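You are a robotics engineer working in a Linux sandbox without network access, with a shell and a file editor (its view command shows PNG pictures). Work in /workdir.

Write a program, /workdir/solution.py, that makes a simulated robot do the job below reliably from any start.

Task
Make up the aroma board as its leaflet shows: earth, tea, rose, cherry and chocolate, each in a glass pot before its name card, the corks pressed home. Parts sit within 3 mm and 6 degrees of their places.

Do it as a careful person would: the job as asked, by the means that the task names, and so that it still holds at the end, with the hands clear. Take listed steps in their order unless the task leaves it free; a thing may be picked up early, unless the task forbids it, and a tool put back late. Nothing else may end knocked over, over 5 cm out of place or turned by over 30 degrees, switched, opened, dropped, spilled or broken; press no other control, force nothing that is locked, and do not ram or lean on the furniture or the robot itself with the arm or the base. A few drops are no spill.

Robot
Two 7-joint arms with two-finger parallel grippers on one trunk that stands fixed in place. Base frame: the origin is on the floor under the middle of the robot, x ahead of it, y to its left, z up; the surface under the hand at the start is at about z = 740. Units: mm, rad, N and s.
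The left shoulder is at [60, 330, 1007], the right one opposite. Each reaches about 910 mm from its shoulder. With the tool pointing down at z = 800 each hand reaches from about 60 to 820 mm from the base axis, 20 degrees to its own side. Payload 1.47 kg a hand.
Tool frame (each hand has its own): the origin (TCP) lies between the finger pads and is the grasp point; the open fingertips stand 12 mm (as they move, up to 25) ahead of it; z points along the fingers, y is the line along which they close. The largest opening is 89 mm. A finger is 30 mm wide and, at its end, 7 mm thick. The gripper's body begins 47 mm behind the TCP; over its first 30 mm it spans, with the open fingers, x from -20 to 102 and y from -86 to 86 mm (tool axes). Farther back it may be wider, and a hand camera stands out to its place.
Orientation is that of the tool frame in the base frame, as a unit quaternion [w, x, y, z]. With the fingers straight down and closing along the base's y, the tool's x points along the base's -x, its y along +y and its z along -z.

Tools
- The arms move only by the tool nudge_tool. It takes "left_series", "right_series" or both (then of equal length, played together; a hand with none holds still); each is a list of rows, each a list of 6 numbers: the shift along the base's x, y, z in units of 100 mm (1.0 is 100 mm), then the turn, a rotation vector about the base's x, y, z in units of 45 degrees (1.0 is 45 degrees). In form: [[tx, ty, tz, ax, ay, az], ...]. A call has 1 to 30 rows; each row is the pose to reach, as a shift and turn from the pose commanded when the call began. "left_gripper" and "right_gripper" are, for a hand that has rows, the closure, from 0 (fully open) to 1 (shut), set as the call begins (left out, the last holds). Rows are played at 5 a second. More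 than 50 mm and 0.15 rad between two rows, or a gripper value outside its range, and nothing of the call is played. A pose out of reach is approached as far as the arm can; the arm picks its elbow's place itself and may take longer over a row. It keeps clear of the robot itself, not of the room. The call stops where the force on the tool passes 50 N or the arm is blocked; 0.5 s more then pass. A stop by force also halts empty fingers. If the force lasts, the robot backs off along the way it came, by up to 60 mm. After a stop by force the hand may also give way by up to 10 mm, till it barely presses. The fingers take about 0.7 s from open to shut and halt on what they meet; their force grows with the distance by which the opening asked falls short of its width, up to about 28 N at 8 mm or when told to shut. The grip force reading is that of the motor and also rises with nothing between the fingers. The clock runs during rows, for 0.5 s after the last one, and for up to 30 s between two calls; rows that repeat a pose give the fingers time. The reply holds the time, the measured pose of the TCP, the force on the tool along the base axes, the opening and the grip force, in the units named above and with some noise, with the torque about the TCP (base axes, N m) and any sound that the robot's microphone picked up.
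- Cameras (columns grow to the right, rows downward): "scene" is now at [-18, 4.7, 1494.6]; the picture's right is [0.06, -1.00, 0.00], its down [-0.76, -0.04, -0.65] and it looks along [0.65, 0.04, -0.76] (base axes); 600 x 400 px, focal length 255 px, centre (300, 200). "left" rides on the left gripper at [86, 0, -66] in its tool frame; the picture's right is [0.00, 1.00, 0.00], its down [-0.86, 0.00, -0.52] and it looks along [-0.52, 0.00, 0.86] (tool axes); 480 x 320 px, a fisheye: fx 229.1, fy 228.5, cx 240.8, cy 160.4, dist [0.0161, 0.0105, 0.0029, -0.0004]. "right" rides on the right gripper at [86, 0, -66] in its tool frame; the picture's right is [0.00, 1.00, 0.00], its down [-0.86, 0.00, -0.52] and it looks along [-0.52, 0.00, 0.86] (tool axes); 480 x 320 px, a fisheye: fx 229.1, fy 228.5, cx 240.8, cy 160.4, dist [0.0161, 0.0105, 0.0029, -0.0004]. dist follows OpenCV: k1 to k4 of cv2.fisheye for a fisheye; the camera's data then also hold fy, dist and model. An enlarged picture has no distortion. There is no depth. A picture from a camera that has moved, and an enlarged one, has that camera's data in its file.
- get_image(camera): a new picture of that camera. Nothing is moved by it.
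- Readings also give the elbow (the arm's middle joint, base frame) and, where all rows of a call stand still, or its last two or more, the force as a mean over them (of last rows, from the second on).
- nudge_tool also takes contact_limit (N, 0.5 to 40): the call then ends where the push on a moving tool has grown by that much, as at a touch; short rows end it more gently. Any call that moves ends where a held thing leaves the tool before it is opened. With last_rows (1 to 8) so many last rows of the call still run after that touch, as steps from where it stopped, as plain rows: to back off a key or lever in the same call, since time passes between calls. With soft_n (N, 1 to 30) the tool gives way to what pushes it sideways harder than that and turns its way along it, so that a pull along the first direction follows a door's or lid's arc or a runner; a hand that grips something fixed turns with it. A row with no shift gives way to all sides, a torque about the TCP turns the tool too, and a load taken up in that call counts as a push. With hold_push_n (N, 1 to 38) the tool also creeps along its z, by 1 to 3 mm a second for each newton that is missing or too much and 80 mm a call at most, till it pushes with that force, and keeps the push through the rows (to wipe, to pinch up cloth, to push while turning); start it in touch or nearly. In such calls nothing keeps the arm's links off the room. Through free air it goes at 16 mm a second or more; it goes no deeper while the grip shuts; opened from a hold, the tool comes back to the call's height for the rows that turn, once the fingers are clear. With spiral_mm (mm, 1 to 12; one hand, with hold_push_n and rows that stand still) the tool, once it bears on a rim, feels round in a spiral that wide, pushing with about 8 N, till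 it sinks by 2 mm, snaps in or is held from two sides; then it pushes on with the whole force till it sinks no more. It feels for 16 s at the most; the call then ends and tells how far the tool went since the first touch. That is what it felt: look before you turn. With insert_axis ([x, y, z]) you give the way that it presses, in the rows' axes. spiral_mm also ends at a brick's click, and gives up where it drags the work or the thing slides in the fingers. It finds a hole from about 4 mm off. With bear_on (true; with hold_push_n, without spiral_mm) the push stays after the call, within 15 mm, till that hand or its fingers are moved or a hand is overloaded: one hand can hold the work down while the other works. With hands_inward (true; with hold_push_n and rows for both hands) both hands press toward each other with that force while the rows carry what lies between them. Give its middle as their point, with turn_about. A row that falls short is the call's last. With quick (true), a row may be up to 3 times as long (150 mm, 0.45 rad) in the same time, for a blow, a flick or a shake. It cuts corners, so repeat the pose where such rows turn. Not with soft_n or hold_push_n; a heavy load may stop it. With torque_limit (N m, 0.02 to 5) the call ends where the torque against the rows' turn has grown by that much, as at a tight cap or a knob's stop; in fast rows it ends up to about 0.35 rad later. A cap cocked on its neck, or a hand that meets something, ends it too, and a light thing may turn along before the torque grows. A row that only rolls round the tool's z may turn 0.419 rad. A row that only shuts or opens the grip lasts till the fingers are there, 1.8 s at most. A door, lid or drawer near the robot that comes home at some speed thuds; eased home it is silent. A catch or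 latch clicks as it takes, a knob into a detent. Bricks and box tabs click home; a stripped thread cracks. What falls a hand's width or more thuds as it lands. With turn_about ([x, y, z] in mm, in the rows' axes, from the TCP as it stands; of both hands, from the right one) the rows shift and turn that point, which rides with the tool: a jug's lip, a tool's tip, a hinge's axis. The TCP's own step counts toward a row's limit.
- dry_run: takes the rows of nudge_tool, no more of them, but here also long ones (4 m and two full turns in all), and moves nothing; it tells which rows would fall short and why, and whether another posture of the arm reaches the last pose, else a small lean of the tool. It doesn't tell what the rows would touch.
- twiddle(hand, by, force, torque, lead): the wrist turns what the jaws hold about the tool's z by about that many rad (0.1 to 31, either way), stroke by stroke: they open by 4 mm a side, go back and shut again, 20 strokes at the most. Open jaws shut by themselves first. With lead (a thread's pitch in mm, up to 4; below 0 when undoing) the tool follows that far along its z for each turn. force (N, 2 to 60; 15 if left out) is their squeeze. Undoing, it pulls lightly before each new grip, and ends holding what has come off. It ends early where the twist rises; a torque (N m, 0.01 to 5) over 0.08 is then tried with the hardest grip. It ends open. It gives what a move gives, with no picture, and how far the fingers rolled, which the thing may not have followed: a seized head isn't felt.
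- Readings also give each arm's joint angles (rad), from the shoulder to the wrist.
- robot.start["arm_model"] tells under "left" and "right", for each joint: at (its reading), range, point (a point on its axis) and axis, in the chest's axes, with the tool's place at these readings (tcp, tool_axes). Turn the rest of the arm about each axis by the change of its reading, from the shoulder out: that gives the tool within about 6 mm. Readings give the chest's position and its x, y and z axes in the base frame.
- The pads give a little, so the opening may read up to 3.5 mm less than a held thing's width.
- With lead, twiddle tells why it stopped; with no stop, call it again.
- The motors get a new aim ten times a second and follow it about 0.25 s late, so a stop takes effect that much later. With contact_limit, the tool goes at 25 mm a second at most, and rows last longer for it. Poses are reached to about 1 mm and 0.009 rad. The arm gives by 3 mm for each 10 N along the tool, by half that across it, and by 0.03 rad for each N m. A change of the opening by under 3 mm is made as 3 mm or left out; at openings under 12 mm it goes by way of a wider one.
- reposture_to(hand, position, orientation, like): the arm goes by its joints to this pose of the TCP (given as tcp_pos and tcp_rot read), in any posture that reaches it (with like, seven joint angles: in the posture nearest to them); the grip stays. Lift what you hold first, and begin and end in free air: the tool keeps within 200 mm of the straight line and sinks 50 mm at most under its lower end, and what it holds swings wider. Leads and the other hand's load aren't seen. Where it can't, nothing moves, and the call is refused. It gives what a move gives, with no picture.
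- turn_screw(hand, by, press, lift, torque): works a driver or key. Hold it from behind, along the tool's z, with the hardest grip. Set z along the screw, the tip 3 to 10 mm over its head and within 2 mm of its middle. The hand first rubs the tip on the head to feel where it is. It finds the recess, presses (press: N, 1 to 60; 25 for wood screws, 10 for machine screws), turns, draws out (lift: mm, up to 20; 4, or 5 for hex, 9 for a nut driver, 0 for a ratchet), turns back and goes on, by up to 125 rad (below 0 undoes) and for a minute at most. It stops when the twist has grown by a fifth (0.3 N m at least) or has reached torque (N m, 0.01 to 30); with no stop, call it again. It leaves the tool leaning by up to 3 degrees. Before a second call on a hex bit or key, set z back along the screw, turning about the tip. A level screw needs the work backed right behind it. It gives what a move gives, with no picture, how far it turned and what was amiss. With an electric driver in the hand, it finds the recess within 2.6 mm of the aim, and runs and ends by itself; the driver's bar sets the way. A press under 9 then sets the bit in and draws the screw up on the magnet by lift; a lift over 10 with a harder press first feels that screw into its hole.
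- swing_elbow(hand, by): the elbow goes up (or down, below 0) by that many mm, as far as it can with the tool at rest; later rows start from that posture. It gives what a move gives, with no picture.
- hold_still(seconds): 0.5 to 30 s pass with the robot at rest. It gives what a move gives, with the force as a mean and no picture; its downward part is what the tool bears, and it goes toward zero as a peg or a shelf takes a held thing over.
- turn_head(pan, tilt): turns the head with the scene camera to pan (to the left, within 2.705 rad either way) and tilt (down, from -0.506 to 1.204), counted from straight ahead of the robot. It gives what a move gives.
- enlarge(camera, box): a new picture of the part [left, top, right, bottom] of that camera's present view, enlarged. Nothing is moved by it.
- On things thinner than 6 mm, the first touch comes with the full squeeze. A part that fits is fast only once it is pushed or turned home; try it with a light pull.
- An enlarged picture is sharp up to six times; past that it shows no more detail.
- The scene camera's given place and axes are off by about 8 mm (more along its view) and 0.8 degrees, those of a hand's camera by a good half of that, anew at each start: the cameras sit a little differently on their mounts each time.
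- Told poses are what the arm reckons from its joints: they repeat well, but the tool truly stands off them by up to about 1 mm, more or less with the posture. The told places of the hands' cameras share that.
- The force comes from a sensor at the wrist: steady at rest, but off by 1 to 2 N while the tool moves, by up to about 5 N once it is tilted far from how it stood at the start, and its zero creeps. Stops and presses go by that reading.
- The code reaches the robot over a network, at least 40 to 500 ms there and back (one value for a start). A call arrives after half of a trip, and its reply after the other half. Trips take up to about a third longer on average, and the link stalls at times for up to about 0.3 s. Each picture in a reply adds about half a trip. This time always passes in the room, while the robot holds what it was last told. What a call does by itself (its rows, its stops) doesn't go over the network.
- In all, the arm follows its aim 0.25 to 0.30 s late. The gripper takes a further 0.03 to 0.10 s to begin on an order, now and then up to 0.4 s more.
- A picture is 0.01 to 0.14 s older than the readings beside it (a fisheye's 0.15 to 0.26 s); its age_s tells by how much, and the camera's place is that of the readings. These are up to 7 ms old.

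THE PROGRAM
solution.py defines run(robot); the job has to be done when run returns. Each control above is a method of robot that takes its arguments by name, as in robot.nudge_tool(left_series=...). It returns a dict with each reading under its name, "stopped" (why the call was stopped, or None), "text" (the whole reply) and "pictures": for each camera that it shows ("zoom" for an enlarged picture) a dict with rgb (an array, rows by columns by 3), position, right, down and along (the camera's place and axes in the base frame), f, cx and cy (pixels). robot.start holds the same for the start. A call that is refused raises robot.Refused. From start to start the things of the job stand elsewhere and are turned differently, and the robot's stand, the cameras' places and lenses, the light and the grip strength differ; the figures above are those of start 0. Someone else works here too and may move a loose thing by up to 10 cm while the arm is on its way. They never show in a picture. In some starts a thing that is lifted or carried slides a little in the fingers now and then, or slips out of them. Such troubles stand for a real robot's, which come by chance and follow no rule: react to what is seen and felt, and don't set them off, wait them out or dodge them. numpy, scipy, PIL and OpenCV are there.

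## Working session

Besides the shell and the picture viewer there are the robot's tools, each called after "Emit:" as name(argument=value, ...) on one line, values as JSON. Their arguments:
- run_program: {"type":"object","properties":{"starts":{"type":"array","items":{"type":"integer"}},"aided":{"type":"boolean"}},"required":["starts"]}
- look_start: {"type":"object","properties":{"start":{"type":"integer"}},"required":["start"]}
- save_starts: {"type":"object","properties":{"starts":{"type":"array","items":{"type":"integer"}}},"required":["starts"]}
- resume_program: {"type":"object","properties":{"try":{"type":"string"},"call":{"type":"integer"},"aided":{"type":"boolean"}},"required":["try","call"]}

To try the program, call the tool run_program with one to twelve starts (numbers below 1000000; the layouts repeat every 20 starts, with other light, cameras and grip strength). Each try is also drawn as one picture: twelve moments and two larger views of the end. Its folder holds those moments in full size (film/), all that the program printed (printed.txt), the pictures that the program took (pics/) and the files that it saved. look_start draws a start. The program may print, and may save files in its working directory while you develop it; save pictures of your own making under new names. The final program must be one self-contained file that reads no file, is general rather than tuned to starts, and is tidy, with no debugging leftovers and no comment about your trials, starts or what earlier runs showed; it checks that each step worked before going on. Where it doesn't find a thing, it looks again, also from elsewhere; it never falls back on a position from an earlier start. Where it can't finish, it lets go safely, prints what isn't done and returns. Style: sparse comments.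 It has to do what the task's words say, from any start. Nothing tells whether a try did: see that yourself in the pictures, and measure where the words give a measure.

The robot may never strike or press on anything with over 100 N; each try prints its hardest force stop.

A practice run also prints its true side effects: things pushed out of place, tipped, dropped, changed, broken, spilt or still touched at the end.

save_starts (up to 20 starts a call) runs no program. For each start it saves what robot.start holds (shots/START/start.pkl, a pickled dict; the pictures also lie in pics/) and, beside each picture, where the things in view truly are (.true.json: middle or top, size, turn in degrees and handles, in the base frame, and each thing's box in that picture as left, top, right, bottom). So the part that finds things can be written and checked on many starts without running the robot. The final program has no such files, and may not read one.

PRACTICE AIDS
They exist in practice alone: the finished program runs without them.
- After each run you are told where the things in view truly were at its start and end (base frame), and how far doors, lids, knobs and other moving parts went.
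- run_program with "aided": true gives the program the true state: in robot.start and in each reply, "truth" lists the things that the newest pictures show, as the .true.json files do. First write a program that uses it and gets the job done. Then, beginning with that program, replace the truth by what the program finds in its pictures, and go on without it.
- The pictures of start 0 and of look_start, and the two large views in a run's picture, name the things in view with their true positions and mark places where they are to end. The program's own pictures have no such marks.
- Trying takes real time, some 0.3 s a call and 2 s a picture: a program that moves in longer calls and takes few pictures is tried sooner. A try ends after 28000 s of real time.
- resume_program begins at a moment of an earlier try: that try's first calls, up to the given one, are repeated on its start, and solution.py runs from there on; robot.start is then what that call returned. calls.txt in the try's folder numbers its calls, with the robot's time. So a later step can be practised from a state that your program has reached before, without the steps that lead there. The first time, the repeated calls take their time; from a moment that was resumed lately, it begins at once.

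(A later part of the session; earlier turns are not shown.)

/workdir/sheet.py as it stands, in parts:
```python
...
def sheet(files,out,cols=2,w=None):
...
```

View /workdir/v/a.png

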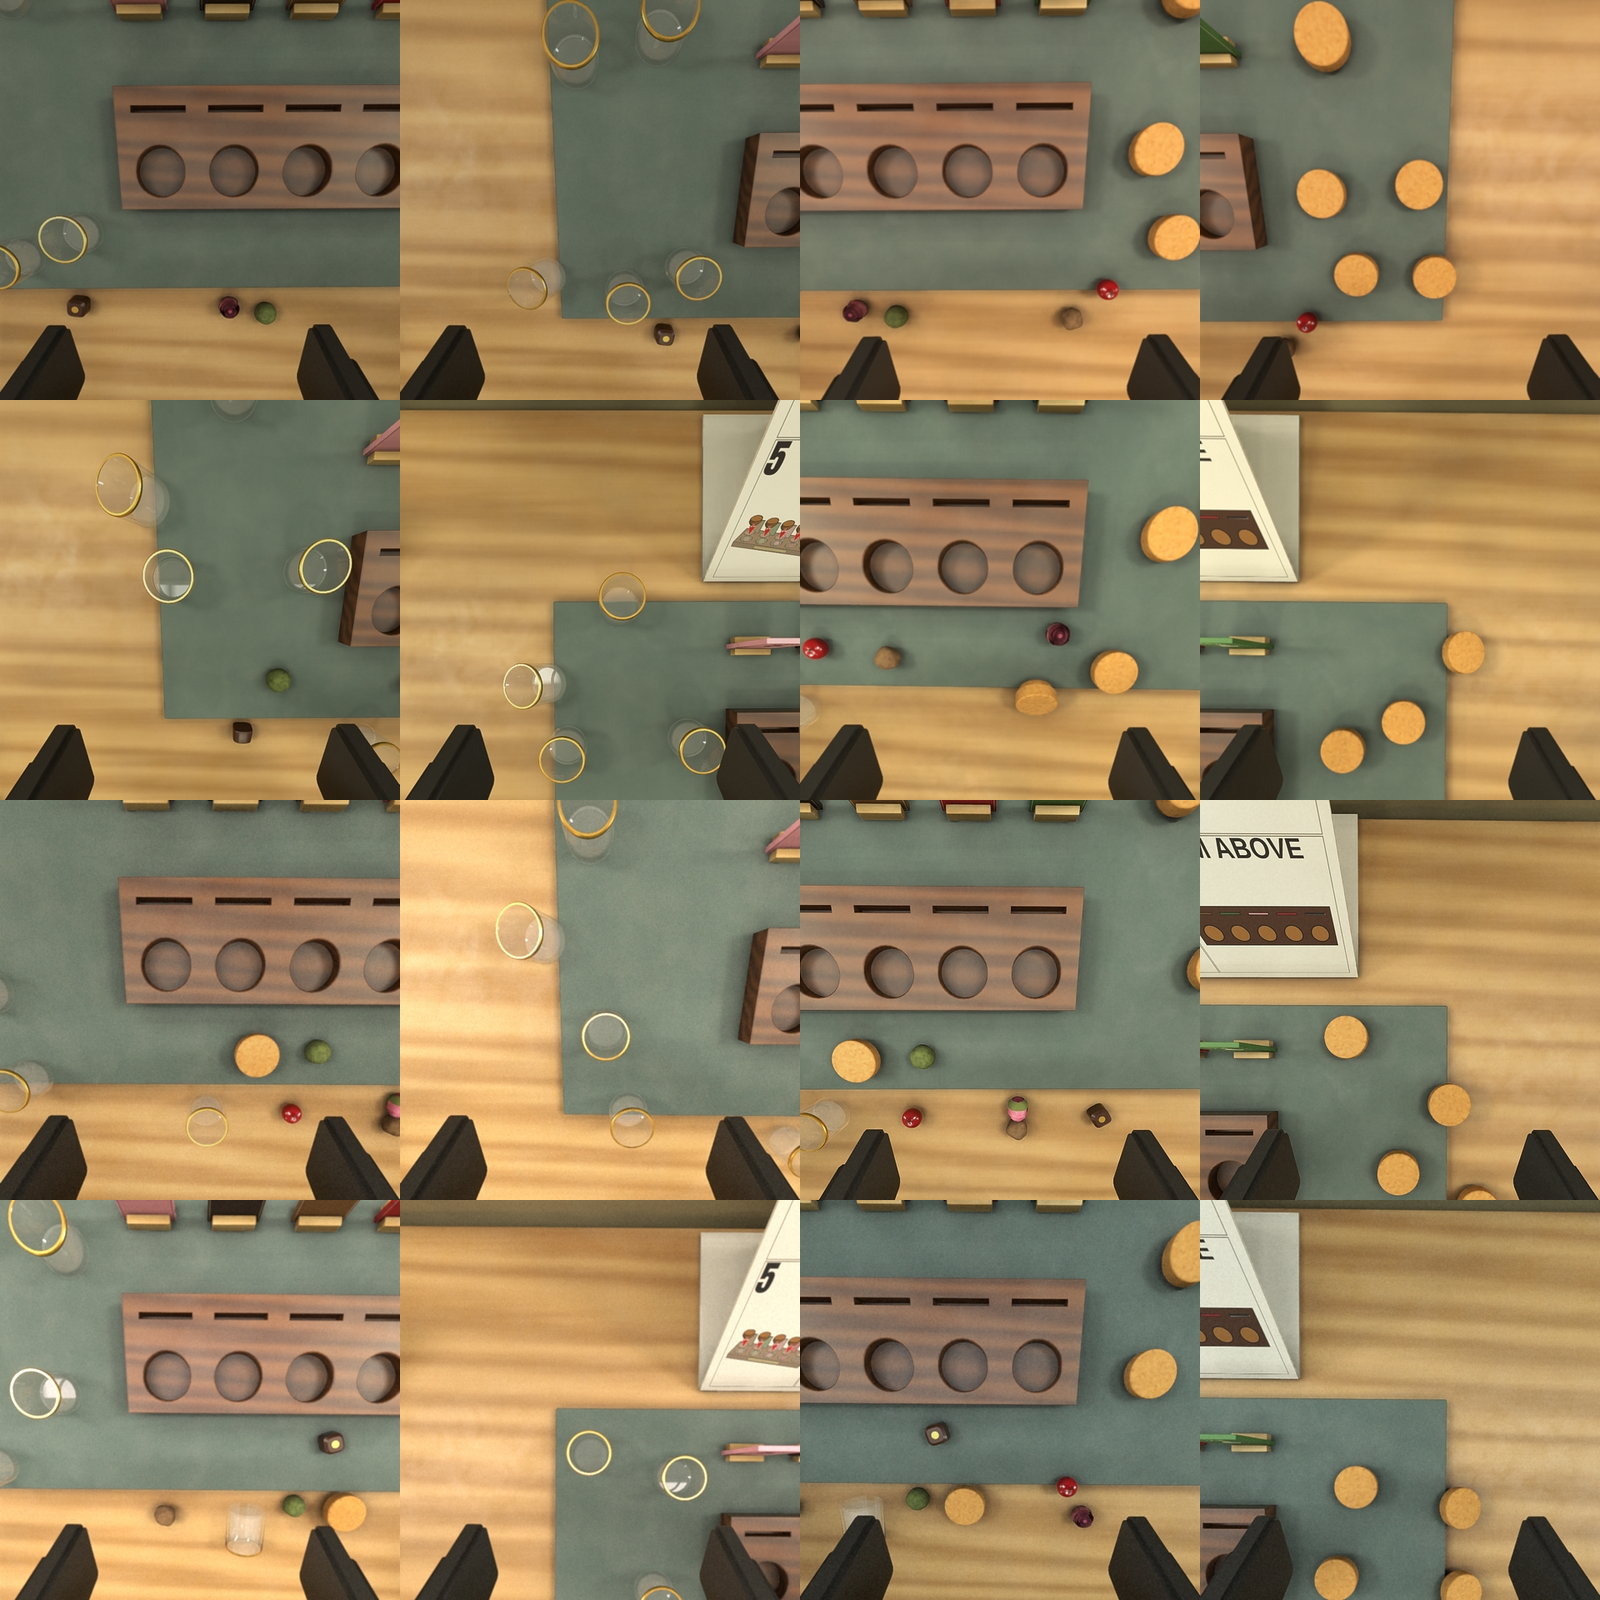

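```bash
cd /workdir && ls -la && cat devlib.py && cat vis0.py
```

```text
total 100
drwxr-xr-x  7 agent agent 4096 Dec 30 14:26 .
drwxr-xr-x 22 root  root  4096 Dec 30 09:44 ..
-rw-r--r--  1 agent agent 3540 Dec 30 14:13 devlib.py
-rw-r--r--  1 agent agent  874 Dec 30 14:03 explore1.py
-rw-r--r--  1 agent agent  934 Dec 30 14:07 explore2.py
-rw-r--r--  1 agent agent 1376 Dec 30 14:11 explore3.py
-rw-r--r--  1 agent agent 2605 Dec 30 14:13 explore4.py
-rw-r--r--  1 agent agent  833 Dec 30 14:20 explore5.py
-rw-r--r--  1 agent agent 1332 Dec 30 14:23 explore6.py
-rw-r--r--  1 agent agent  830 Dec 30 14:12 fing.py
-rw-r--r--  1 agent agent 2132 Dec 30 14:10 fit0.py
-rw-r--r--  1 agent agent  651 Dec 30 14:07 k1.py
-rw-r--r--  1 agent agent 1393 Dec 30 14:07 kin.py
-rw-r--r--  1 agent agent  660 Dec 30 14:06 kin0.py
drwxr-xr-x  2 agent agent 4096 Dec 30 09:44 pics
drwxr-xr-x 20 agent agent 4096 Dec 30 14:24 runs
-rw-r--r--  1 agent agent  721 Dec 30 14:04 sheet.py
drwxr-xr-x 22 agent agent 4096 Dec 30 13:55 shots
-rw-r--r--  1 agent agent  313 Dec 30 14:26 show1.py
-rw-r--r--  1 agent agent 4872 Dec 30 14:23 solution.py
drwxr-xr-x  3 agent agent 4096 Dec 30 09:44 start0
-rw-r--r--  1 agent agent  588 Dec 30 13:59 summ.py
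drwxr-xr-x  2 agent agent 4096 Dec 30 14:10 v
-rw-r--r--  1 agent agent 2618 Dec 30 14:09 vis0.py
import numpy as np, pickle
from scipy.spatial.transform import Rotation as Rot
DOWN=np.array([[-1.,0,0],[0,1,0],[0,0,-1]])
def q2R(q): return Rot.from_quat([q[1],q[2],q[3],q[0]]).as_matrix()
def R2q(R):
    q=Rot.from_matrix(R).as_quat(); return [float(q[3]),float(q[0]),float(q[1]),float(q[2])]
def rz(d): return Rot.from_euler('z',d,degrees=True).as_matrix()
def ry(d): return Rot.from_euler('y',d,degrees=True).as_matrix()
def rx(d): return Rot.from_euler('x',d,degrees=True).as_matrix()
class Dev:
    def __init__(s,robot):
        s.r=robot; s.last=robot.start; s.log=[]
    def pose(s,h): return np.array(s.last[h+'_tcp_pos']), q2R(s.last[h+'_tcp_rot'])
    def rows(s,h,p,R,n=None,step=40):
        p0,R0=s.pose(h); d=np.array(p,float)-p0; w=Rot.from_matrix(R@R0.T).as_rotvec() if R is not None else np.zeros(3)
        n=n or max(1,int(np.ceil(max(np.linalg.norm(d)/step,np.linalg.norm(w)/0.13))))
        return [[float(v) for v in np.r_[d/100,w/(np.pi/4)]*(i+1)/n] for i in range(n)]
    def move(s,h,p,R=None,grip=None,step=40,hold=0,**kw):
        while True:
            rows=s.rows(h,p,R,step=step); more=len(rows)+hold>30
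            rows=rows[:30] if more else rows+[rows[-1]]*hold
            a={h+'_series':rows}
            if grip is not None: a[h+'_gripper']=grip
            s.last=s.r.nudge_tool(**a,**kw)
            if not more or s.last['stopped']: break
        L=s.last
        print('move',h,np.round(p,1),'->',L[h+'_tcp_pos'],L[h+'_tcp_rot'],'F',L[h+'_wrist_force'],'w',L[h+'_gripper_width'],L[h+'_grasp_force'],'stop',L['stopped'],'j',L[h+'_joint angles'],'t',L['time_s'])
        return L
    def pic(s,c,box=None,tag=''):
        r=s.r.get_image(camera=c) if box is None else s.r.enlarge(camera=c,box=box)
        p=r['pictures'][c if box is None else 'zoom']
        s.log.append(dict(cam=c,box=box,tag=tag,pic=p,state={k:v for k,v in s.last.items() if k not in('pictures','text')},truth=r.get('truth')))
        return p
    def save(s,name='log.pkl'): pickle.dump(s.log,open(name,'wb'))
def F(th,yaw=0): return rz(yaw)@ry(-th)@rz(180)@DOWN
def repost(D,h,p,R,like):
    D.last=L=D.r.reposture_to(hand=h,position=[float(v) for v in p],orientation=R2q(R),like=like)
    print('repost',h,L[h+'_tcp_pos'],L[h+'_tcp_rot'],L[h+'_joint angles'],L[h+'_elbow'],L['time_s'],L['stopped'])
class Dev2(Dev):
    def __init__(s,robot):
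        Dev.__init__(s,robot); s.cmd={}
    def pose(s,h): return s.cmd[h] if h in s.cmd else Dev.pose(s,h)
    def move(s,h,p,R=None,grip=None,step=40,hold=0,**kw):
        if R is None: R=s.pose(h)[1]
        rows=s.rows(h,p,R,step=step); rows+=[rows[-1]]*hold
        a={h+'_series':rows}
        if grip is not None: a[h+'_gripper']=max(0,min(1,1-grip/88.9))
        s.last=L=s.r.nudge_tool(**a,**kw)
        if L['stopped']: s.cmd.pop(h,None)
        else: s.cmd[h]=(np.array(p,float),R)
        extra={k:v for k,v in L.items() if not k.startswith(('left','right','chest','head','time','text','pictures','truth','stopped'))}
        print(h[0],np.round(p,1),'->',L[h+'_tcp_pos'],'F',L[h+'_wrist_force'],'w',L[h+'_gripper_width'],L[h+'_grasp_force'],'|',L['stopped'] or '',extra or '',L['time_s'])
        return L
    def rel(s,h,d,**k): return s.move(h,s.pose(h)[0]+d,**k)
    def truth(s,h,pat,near=None):
        s.pic(h,[140,60,340,260])
        for t in s.log[-1]['truth'] or []:
            if isinstance(t,dict) and pat in t['name'] and (near is None or np.linalg.norm(np.array(t['centre'][:2])-near[:2])<40): print('    TRUE',t['name'],t['centre'],t['yaw'],t['tilt'])
import numpy as np, cv2
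from scipy.spatial.transform import Rotation as Rot
from scipy.optimize import least_squares
class View:
    def __init__(s,p,fix=np.zeros(6)):
        s.rgb=p['rgb']; s.pos0=np.array(p['position'],float)
        U,_,V=np.linalg.svd(np.array([p['right'],p['down'],p['along']],float).T); s.R0=U@V
        s.f=np.array([p['f'],p.get('fy',p['f'])]); s.c=np.array([p['cx'],p['cy']]); s.k=p.get('dist')
        s.h,s.w=s.rgb.shape[:2]; s.set(fix); s.img=cv2.GaussianBlur(s.rgb.astype(np.float32),(0,0),0.7)
    def set(s,fix):
        s.pos=s.pos0+s.R0@fix[:3]; s.R=s.R0@Rot.from_rotvec(fix[3:6]).as_matrix()
    def project(s,P):
        q=(np.asarray(P,float)-s.pos)@s.R
        if s.k is None: return q[...,:2]/np.maximum(q[...,2:],1e-3)*s.f+s.c-.5
        r=np.hypot(q[...,0],q[...,1])+1e-9; t=np.arctan2(r,q[...,2]); t2=t*t
        d=t*(1+t2*(s.k[0]+t2*(s.k[1]+t2*(s.k[2]+t2*s.k[3]))))
        return q[...,:2]*(d/r)[...,None]*s.f+s.c-.5
    def ray(s,uv):
        m=(np.asarray(uv,float)+.5-s.c)/s.f
        if s.k is None: q=np.concatenate([m,np.ones_like(m[...,:1])],-1)
        else:
            d=np.linalg.norm(m,axis=-1)+1e-9; t=d.copy()
            for _ in range(8):
                t2=t*t; t=d/(1+t2*(s.k[0]+t2*(s.k[1]+t2*(s.k[2]+t2*s.k[3]))))
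            q=np.concatenate([m*(np.sin(t)/d)[...,None],np.cos(t)[...,None]],-1)
        q=q@s.R.T; return q/np.linalg.norm(q,axis=-1,keepdims=True)
    def onz(s,uv,z):
        d=s.ray(uv); return s.pos+d*((z-s.pos[2])/d[...,2])[...,None]
    def sample(s,uv):
        uv=np.asarray(uv,np.float32); sh=uv.shape[:-1]; uv=uv.reshape(-1,sh[-1],2)
        return cv2.remap(s.img,uv[...,0],uv[...,1],cv2.INTER_LINEAR,borderMode=cv2.BORDER_REPLICATE).reshape(*sh,3)
    def ortho(s,x0,x1,y0,y1,z,res=0.5):
        X,Y=np.meshgrid(np.arange(x1,x0,-res),np.arange(y1,y0,-res),indexing='ij')
        return s.sample(s.project(np.stack([X,Y,np.full_like(X,z)],-1)))
def edges(v,P,N,reach):
    u=v.project(P); n=v.project(P+N*.2)-u; T=np.cross(N,[0,0,1.]); t=v.project(P+T*.2)-u; t/=np.linalg.norm(t,axis=1)[:,None]
    nn=np.c_[-t[:,1],t[:,0]]; nn*=np.sign((nn*n).sum(1))[:,None]
    s=np.arange(-reach,reach+.01,.5)
    prof=np.mean([v.sample(u[:,None]+nn[:,None]*s[None,:,None]+t[:,None]*k) for k in(-1,0,1)],0)
    g=np.linalg.norm(prof[:,2:]-prof[:,:-2],axis=2); i=g[:,1:-1].argmax(1)+1; a=np.arange(len(u))
    g0,g1,g2=g[a,i-1],g[a,i],g[a,i+1]; off=s[i+1]+.25*(g0-g2)/np.minimum(g0-2*g1+g2,-1e-6)
    ok=(g1>5)&(g1>=g0)&(g1>=g2)&(u>reach).all(1)&(u[:,0]<v.w-reach)&(u[:,1]<v.h-reach)&(prof.max(2).max(1)>75)
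    return u+nn*off[:,None],nn,ok
```

```bash
cd /workdir && cat fit0.py && cat explore6.py && cat kin.py && cat sheet.py && ls runs runs/010_start1 runs/010_start1/pics | head -80
```

```text
import pickle
from vis0 import *
from sheet import sheet
np.set_printoptions(precision=3,suppress=True,linewidth=200)
log=pickle.load(open('runs/005_start0/log.pkl','rb'))
def model(g):
    x,y,z,yaw,pitch,r,sx,sl,sw,x0,x1,L=g
    P=[];N=[]
    a=np.linspace(0,2*np.pi,36,endpoint=False)
    for i in range(-2,3):
        for t in a: P.append([r*np.cos(t),i*pitch+r*np.sin(t)]);N.append([np.cos(t),np.sin(t)])
        for sg in(-1,1):
            for t in np.linspace(-.42,.42,8): P.append([sx+sg*sw/2,i*pitch+t*sl]);N.append([sg,0])
            for t in(-.15,.15): P.append([sx+t*sw,i*pitch+sg*sl/2]);N.append([0,sg])
    for t in np.linspace(-.48,.48,30):
        P+=[[x0,t*L],[x1,t*L]];N+=[[-1,0],[1,0]]
    for t in np.linspace(.05,.95,10):
        for sg in(-1,1): P.append([x0+t*(x1-x0),sg*L/2]);N.append([0,sg])
    R=Rot.from_euler('z',yaw).as_matrix()
    P=np.c_[P,np.zeros(len(P))]@R.T+[x,y,z]; N=np.c_[N,np.zeros(len(N))]@R.T
    return P,N
for h in ('right','left'):
  V=[View(l['pic']) for l in log if l['cam']==h and l['box']]
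  V=V[:6]+V[7:]
  g=np.array([615,51,774,0,72,24,54,52,6.5,-36,73,368.]); x=np.r_[g,np.zeros(6)]
  for reach in (10,8,5,3,3):
    obs=[]
    for v in V:
        v.set(x[12:]); P,N=model(x[:12]); obs.append(edges(v,P,N,reach))
    def res(x):
        P,N=model(x[:12]); r=[]
        for v,(u,n,ok) in zip(V,obs):
            v.set(x[12:]); r.append(((v.project(P[ok])-u[ok])*n[ok]).sum(1))
        return np.concatenate(r+[x[12:15]/30,x[15:18]/.1])
    s=least_squares(res,x,loss='cauchy',f_scale=max(.5,reach/5),x_scale=np.r_[1,1,1,.01,np.ones(11),.01,.01,.01]); x=s.x
    print(h,reach,x[:12],x[12:15],np.degrees(x[15:]),np.median(np.abs(s.fun)),len(s.fun))
  ims=[]
  for v,(u,n,ok) in zip(V,obs):
    v.set(x[12:]); im=cv2.resize(v.rgb,None,fx=2,fy=2,interpolation=cv2.INTER_CUBIC)
    for p in v.project(P): cv2.circle(im,tuple(np.int32((p*2+.5)*8)),8,(0,255,255),-1,cv2.LINE_AA,3)
    ims.append(im)
    def r1(d): return ((v.project(P[ok]+d)-u[ok])*n[ok]).sum(1)
    print('   per-view shift',least_squares(r1,np.zeros(3),loss='cauchy',f_scale=.5).x)
  sheet(ims[1:5],f'v/{h}.png',2)
def run(robot):
    import io,contextlib
    D=Dev2(robot); A=np.array
    by=[t['centre'][1] for t in robot.start['truth'] if t['name']=='earth name card'][0]
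    out=io.StringIO()
    with contextlib.redirect_stdout(out):
        for h,sg in (('left',1),('right',-1)): repost(D,h,[520,sg*520,1060],F(5,sg*20),[-0.4,-0.1,0,1.9,0,1.3,0])
        v=D.pic('scene',tag='full')
        for dy in (260,-260):
            q=A([620,by+dy,760])-v['position']; u=v['cx']+v['f']*(q@v['right'])/(q@v['along']); w=v['cy']+v['f']*(q@v['down'])/(q@v['along'])
            D.pic('scene',[int(u-100),int(w-60),int(u+100),int(w+73)],tag='scene')
        for h,sg in (('left',1),('right',-1)):
            y=sg*max(sg*by+40,min(sg*by+144,40))
            def look(at,th,yaw,dist,box,tag):
                R=F(th,yaw); p=A(at)-R@(A([86,0,-66])+dist*A([-.52,0,.854]))
                D.move(h,p,R,hold=1); D.pic(h,box,tag=tag)
            box=[120,50,360,210]
            for th,yaw in ((31,0),(31,sg*45),(2,0),(31,-sg*75),(62,-sg*25)): look([630,y,778],th,yaw,220,box,'calib')
            for at,th in (([500,by+sg*110,750],15),([540,by+sg*340,750],15),([730,by+sg*330,750],30)):
                look(at,th,0,330,[110,30,370,203],'sweep')
            D.move(h,[520,sg*520,1060],F(5,sg*20))
    open('moves.txt','w').write(out.getvalue())
    D.save()
import numpy as np
from scipy.spatial.transform import Rotation as Rot
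class Kin:
    def __init__(s,start,h):
        m=start['arm_model'][h]
        C=np.array(start['chest axes']).T; c=np.array(start['chest position'])
        s.P=np.array(m['point'])@C.T+c; s.A=np.array(m['axis'])@C.T; s.A/=np.linalg.norm(s.A,axis=1)[:,None]
        s.at=np.array(m['at']); s.lim=np.array(m['range']); s.tcp=C@m['tcp']+c; s.R0=C@np.array(m['tool_axes']).T
    def fk(s,q):
        R=np.eye(3); t=np.zeros(3); P=[];A=[]
        for i in range(7):
            P.append(R@s.P[i]+t); A.append(R@s.A[i])
            Ri=Rot.from_rotvec(s.A[i]*(q[i]-s.at[i])).as_matrix()
            t=t+R@(s.P[i]-Ri@s.P[i]); R=R@Ri
        return R@s.tcp+t,R@s.R0,np.array(P),np.array(A)
    def ik(s,p,R,q0,like=None,it=80):
        q=np.array(q0,float); like=q.copy() if like is None else np.array(like)
        for k in range(it):
            x,Rx,P,A=s.fk(q)
            e=np.r_[(p-x)/300,Rot.from_matrix(R@Rx.T).as_rotvec()]
            J=np.vstack([np.cross(A,x-P).T/300,A.T])
            Ji=J.T@np.linalg.inv(J@J.T+1e-3*np.eye(6))
            d=Ji@e+(np.eye(7)-Ji@J)@(like-q)*(0.2 if k<it-20 else 0)
            d*=min(1,0.3/np.abs(d).max())
            q=np.clip(q+d,s.lim[:,0]+.05,s.lim[:,1]-.05)
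        x,Rx,P,A=s.fk(q)
        return q,np.linalg.norm(p-x)+100*np.linalg.norm(Rot.from_matrix(R@Rx.T).as_rotvec()),P
import sys,glob
from PIL import Image, ImageDraw
def sheet(files,out,cols=2,w=None):
    ims=[Image.open(f).convert('RGB') if isinstance(f,str) else Image.fromarray(f) for f in files]
    if w: ims=[i.resize((w,int(i.height*w/i.width)),Image.LANCZOS) for i in ims]
    W=max(i.width for i in ims);H=max(i.height for i in ims)
    rows=(len(ims)+cols-1)//cols
    S=Image.new('RGB',(W*cols,H*rows))
    for k,i in enumerate(ims):
        S.paste(i,(k%cols*W,k//cols*H))
        if isinstance(files[k],str): ImageDraw.Draw(S).text((k%cols*W+3,k//cols*H+3),files[k].replace('runs/','').replace('/pics','')[-32:],fill=(255,255,0))
    S.save(out)
if __name__=='__main__':
    sheet(sys.argv[3:],sys.argv[1],int(sys.argv[2]))
runs:
002_start1
003_start0
004_start0
005_start0
006_start0
007_start0
008_start0
009_start0
010_start1
010_start16
010_start17
010_start2
010_start3
010_start4
010_start5
010_start7
010_start8
010_start9

runs/010_start1:
calls.txt
film
film.png
log.pkl
moves.txt
pics
printed.txt
solution.py

runs/010_start1/pics:
000_left.json
000_left.png
000_right.json
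000_right.png
000_scene.json
000_scene.png
004_scene.json
004_scene.png
005_zoom.json
005_zoom.png
006_zoom.json
006_zoom.png
008_zoom.json
008_zoom.png
011_zoom.json
011_zoom.png
013_zoom.json
013_zoom.png
016_zoom.json
016_zoom.png
018_zoom.json
018_zoom.png
021_zoom.json
021_zoom.png
023_zoom.json
023_zoom.png
025_zoom.json
025_zoom.png
029_zoom.json
029_zoom.png
032_zoom.json
032_zoom.png
034_zoom.json
034_zoom.png
037_zoom.json
037_zoom.png
039_zoom.json
039_zoom.png
042_zoom.json
042_zoom.png
044_zoom.json
044_zoom.png
046_zoom.json
046_zoom.png
```

```bash
cd /workdir && cat show1.py && python sheet.py v/a.png 2 runs/010_start17/pics/005_zoom.png runs/010_start17/pics/006_zoom.png runs/010_start8/pics/005_zoom.png runs/010_start8/pics/006_zoom.png runs/010_start4/pics/005_zoom.png runs/010_start4/pics/006_zoom.png && cat shots/17/pics/000_scene.true.json | head -50; ls shots/17 shots/17/pics
```

```text
import pickle,sys,numpy as np
from sheet import sheet
ims=[]
for s,ks in ((1,(0,1,3,4)),(4,(1,2,3,5)),(8,(0,1,3,5)),(17,(0,2,3,5))):
    log=pickle.load(open(f'runs/010_start{s}/log.pkl','rb'))
    L=[l['pic']['rgb'] for l in log if l['tag'] in('sweep',)]
    ims+=[L[k] for k in ks]
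sheet(ims,'v/a.png',4,w=400)
{"time_s": 0.0, "things": [{"name": "small glass pot", "centre": [435.0, 55.0, 763.0], "size": [46.0, 46.0, 52.0], "yaw": -91.0, "tilt": 90, "foot_top_z": [736.0, 790.0], "box": [265, 223, 279, 242]}, {"name": "earth clod", "centre": [446.0, 154.0, 752.0], "size": [26.0, 25.0, 23.0], "yaw": -149.0, "tilt": 136, "foot_top_z": [733.0, 772.0], "box": [241, 230, 249, 237]}, {"name": "earth name card", "centre": [756.0, 0.0, 790.0], "size": [50.0, 5.0, 80.0], "yaw": -90.0, "tilt": 0, "foot_top_z": [750.0, 830.0], "box": [277, 157, 289, 172]}, {"name": "small glass pot", "centre": [727.0, 244.0, 776.0], "size": [46.0, 46.0, 52.0], "yaw": -4.0, "tilt": 0, "foot_top_z": [750.0, 802.0], "box": [221, 174, 232, 183]}, {"name": "pressed tea ball", "centre": [459.0, -8.0, 750.0], "size": [27.0, 26.0, 21.0], "yaw": -33.0, "tilt": 0, "foot_top_z": [740.0, 761.0], "box": [286, 224, 293, 232]}, {"name": "tea name card", "centre": [756.0, -160.0, 790.0], "size": [50.0, 5.0, 80.0], "yaw": -90.0, "tilt": 0, "foot_top_z": [750.0, 830.0], "box": [314, 155, 326, 168]}, {"name": "small glass pot", "centre": [592.0, 266.0, 776.0], "size": [46.0, 46.0, 52.0], "yaw": -36.0, "tilt": 0, "foot_top_z": [750.0, 802.0], "box": [209, 191, 224, 208]}, {"name": "dried rose bud", "centre": [439.0, -210.0, 753.0], "size": [24.0, 23.0, 27.0], "yaw": 93.0, "tilt": 0, "foot_top_z": [740.0, 767.0], "box": [341, 224, 348, 231]}, {"name": "rose name card", "centre": [756.0, 160.0, 790.0], "size": [50.0, 5.0, 80.0], "yaw": -90.0, "tilt": 0, "foot_top_z": [750.0, 830.0], "box": [241, 159, 253, 174]}, {"name": "small glass pot", "centre": [510.0, 349.0, 776.0], "size": [46.0, 46.0, 52.0], "yaw": -89.0, "tilt": 0, "foot_top_z": [750.0, 802.0], "box": [181, 210, 198, 228]}, {"name": "cherry",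 "centre": [481.0, -186.0, 761.0], "size": [24.0, 23.0, 22.0], "yaw": -86.0, "tilt": 0, "foot_top_z": [750.0, 771.0], "box": [333, 214, 340, 221]}, {"name": "cherry name card", "centre": [756.0, -80.0, 790.0], "size": [50.0, 5.0, 80.0], "yaw": -90.0, "tilt": 0, "foot_top_z": [750.0, 830.0], "box": [296, 156, 308, 171]}, {"name": "small glass pot", "centre": [752.0, 342.0, 776.0], "size": [46.0, 46.0, 52.0], "yaw": 145.0, "tilt": 0, "foot_top_z": [750.0, 802.0]}, {"name": "chocolate praline", "centre": [541.0, -39.0, 759.0], "size": [24.0, 23.0, 19.0], "yaw": 18.0, "tilt": 0, "foot_top_z": [750.0, 769.0], "box": [293, 204, 299, 212]}, {"name": "chocolate name card", "centre": [756.0, 80.0, 790.0], "size": [50.0, 5.0, 80.0], "yaw": -90.0, "tilt": 0, "foot_top_z": [750.0, 830.0], "box": [258, 158, 271, 173]}, {"name": "wide cork stopper", "centre": [455.0, -67.0, 752.0], "size": [47.0, 47.0, 24.0], "yaw": -103.0, "tilt": 0, "foot_top_z": [740.0, 764.0], "box": [299, 220, 312, 233]}]}shots/17:
pics
start.pkl

shots/17/pics:
000_left.json
000_left.png
000_left.true.json
000_right.json
000_right.png
000_right.true.json
000_scene.json
000_scene.png
000_scene.true.json
```

View /workdir/v/a.png

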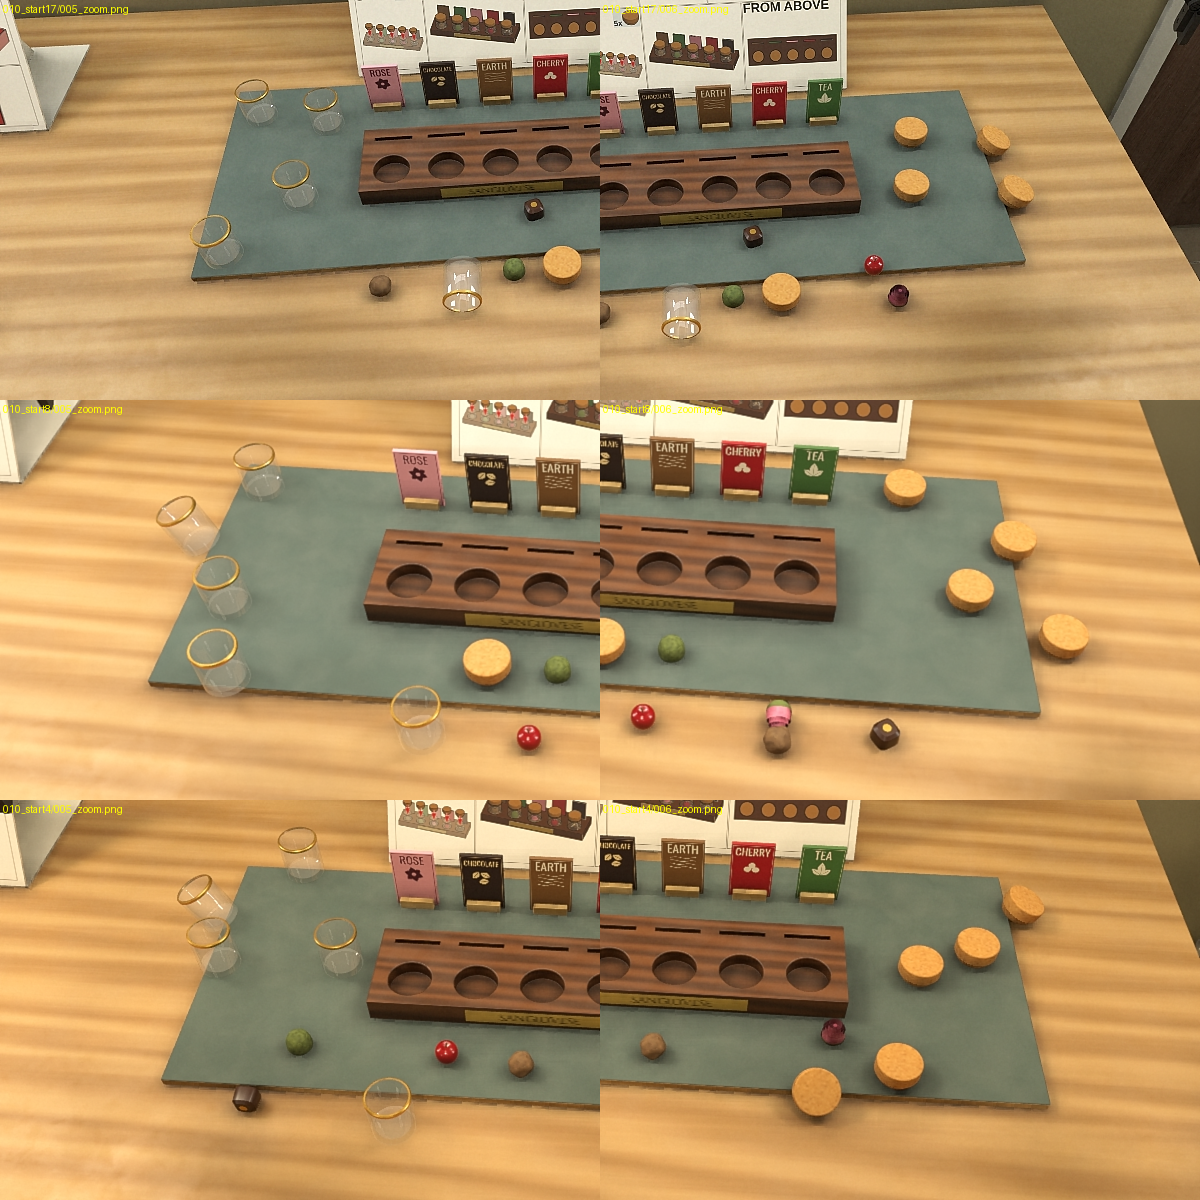

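```bash
cd /workdir && cat > summ2.py <<'E'
import json,glob
for s in range(20):
    T={}
    best=[]
    for c in('scene','left','right'):
        for t in json.load(open(f'shots/{s}/pics/000_{c}.true.json'))['things']:
            T[(t['name'],tuple(t['centre']))]=t
    by=[t['centre'][1] for t in T.values() if t['name']=='earth name card'][0]
    f=lambda t:f"({t['centre'][0]:.0f},{t['centre'][1]:.0f}{',t%d'%t['tilt'] if t['tilt'] else ''})"
    print(s,'by',by,'P',''.join(f(t) for t in T.values() if 'pot' in t['name']),'C',''.join(f(t) for t in T.values() if 'cork' in t['name']),' '.join(k[0]+f(t) for k in('earth clod','tea ball','rose bud','cherry','praline') for t in T.values() if t['name'].endswith(k)))
E
python summ2.py; python - <<'E'
import pickle
from sheet import sheet
ims=[]
for s in (17,8,4):
    log=pickle.load(open(f'/workdir/runs/010_start{s}/log.pkl','rb'))
    L=[l['pic']['rgb'] for l in log if l['tag'] in('sweep',)]
    ims+=L
sheet(ims,'/workdir/v/a.png',3,w=440)
E
```

```text
0 by 50.0 P (493,110)(596,336)(679,406)(796,312)(509,407) C (542,-364) e(510,14) t(494,326) r(517,-129) c(416,235,t102) p(464,-32)
1 by 0.0 P (547,238)(535,406,t17)(770,280)(520,308)(751,359) C (544,-286) e(443,-188,t136) t(445,25) r(455,71) c(484,-224) p(456,256)
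2 by 0.0 P (519,191)(491,336)(665,262)(748,405,t18)(612,340) C (436,-130) e(484,-7) t(452,202) r(542,-162) c(512,-106) p(466,-209)
3 by 0.0 P (462,122,t20)(584,335)(510,359)(658,311)(743,310) C (463,-179,t19) e(547,-269) t(520,212) r(502,-314) c(575,259) p(521,286)
4 by 50.0 P (446,188)(642,419)(802,359)(650,280)(714,450,t23) C (472,-100,t38) e(516,66) t(531,301) r(545,-120) c(526,144) p(460,340,t94)
5 by 0.0 P (450,262)(490,367)(613,270)(671,384)(764,288) C (470,-232,t28) e(501,-94) t(444,-110) r(483,135) c(515,192) p(455,-38)
6 by 50.0 P (518,145)(643,358)(629,279)(520,455,t17)(758,284) C (579,-194) e(456,-142) t(435,166) r(523,53) c(461,6) p(466,-238)
7 by 100.0 P (486,365)(779,354)(678,414)(654,504,t18)(754,429) C (440,-14) e(435,-78) t(494,281) r(486,217) c(544,13) p(430,242)
8 by 100.0 P (444,203)(584,435)(488,406)(675,506,t17)(765,452) C (519,149) e(428,-30) t(521,79) r(455,-30,t99) c(443,99) p(444,-132)
9 by -200.0 P (496,0)(749,134)(667,38)(510,183)(767,47) C (430,-175) e(533,-99) t(484,-113) r(438,-115) c(480,-453) p(492,-539)
10 by 0.0 P (516,142)(603,403,t19)(487,364)(734,352)(755,232) C (503,-372) e(508,-218) t(447,107) r(431,-5) c(504,-170) p(485,-3)
11 by 0.0 P (454,256,t14)(487,357)(574,356)(661,384)(746,298) C (485,-295) e(538,-190) t(574,277) r(461,-230) c(460,52) p(458,155)
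12 by 0.0 P (480,265)(624,247)(785,333)(550,402,t20)(762,249) C (505,-242) e(433,109,t180) t(532,186) r(507,57) c(438,39) p(452,-113)
13 by -100.0 P (487,-100)(511,222)(682,135)(553,302,t19)(725,220) C (522,-324) e(463,24) t(449,-33) r(434,-224) c(544,-57) p(462,-349)
14 by 0.0 P (496,274)(693,334)(629,255)(759,348)(608,399,t25) C (468,-256,t25) e(446,79,t136) t(463,145) r(508,-103) c(485,-40) p(450,-109)
15 by 100.0 P (488,272)(569,425)(736,438)(606,344)(782,367) C (493,-244) e(494,-86) t(462,149) r(482,12) c(461,369) p(485,-142)
16 by -100.0 P (455,-1)(604,247)(629,155)(706,247)(741,146) C (552,-514) e(524,2) t(427,132,t113) r(484,-377) c(491,-83) p(464,80)
17 by 0.0 P (435,55,t90)(727,244)(592,266)(510,349)(752,342) C (455,-67) e(446,154,t136) t(459,-8) r(439,-210) c(481,-186) p(541,-39)
18 by 0.0 P (427,123)(542,378)(699,374)(779,327)(595,277) C (544,-255) e(450,-5,t136) t(429,-124) r(425,2) c(491,-238) p(489,217)
19 by 0.0 P (464,180,t22)(614,318)(495,332)(715,360)(616,248) C (504,-267) e(427,-50) t(465,114) r(464,-122) c(560,235) p(523,-170)
```

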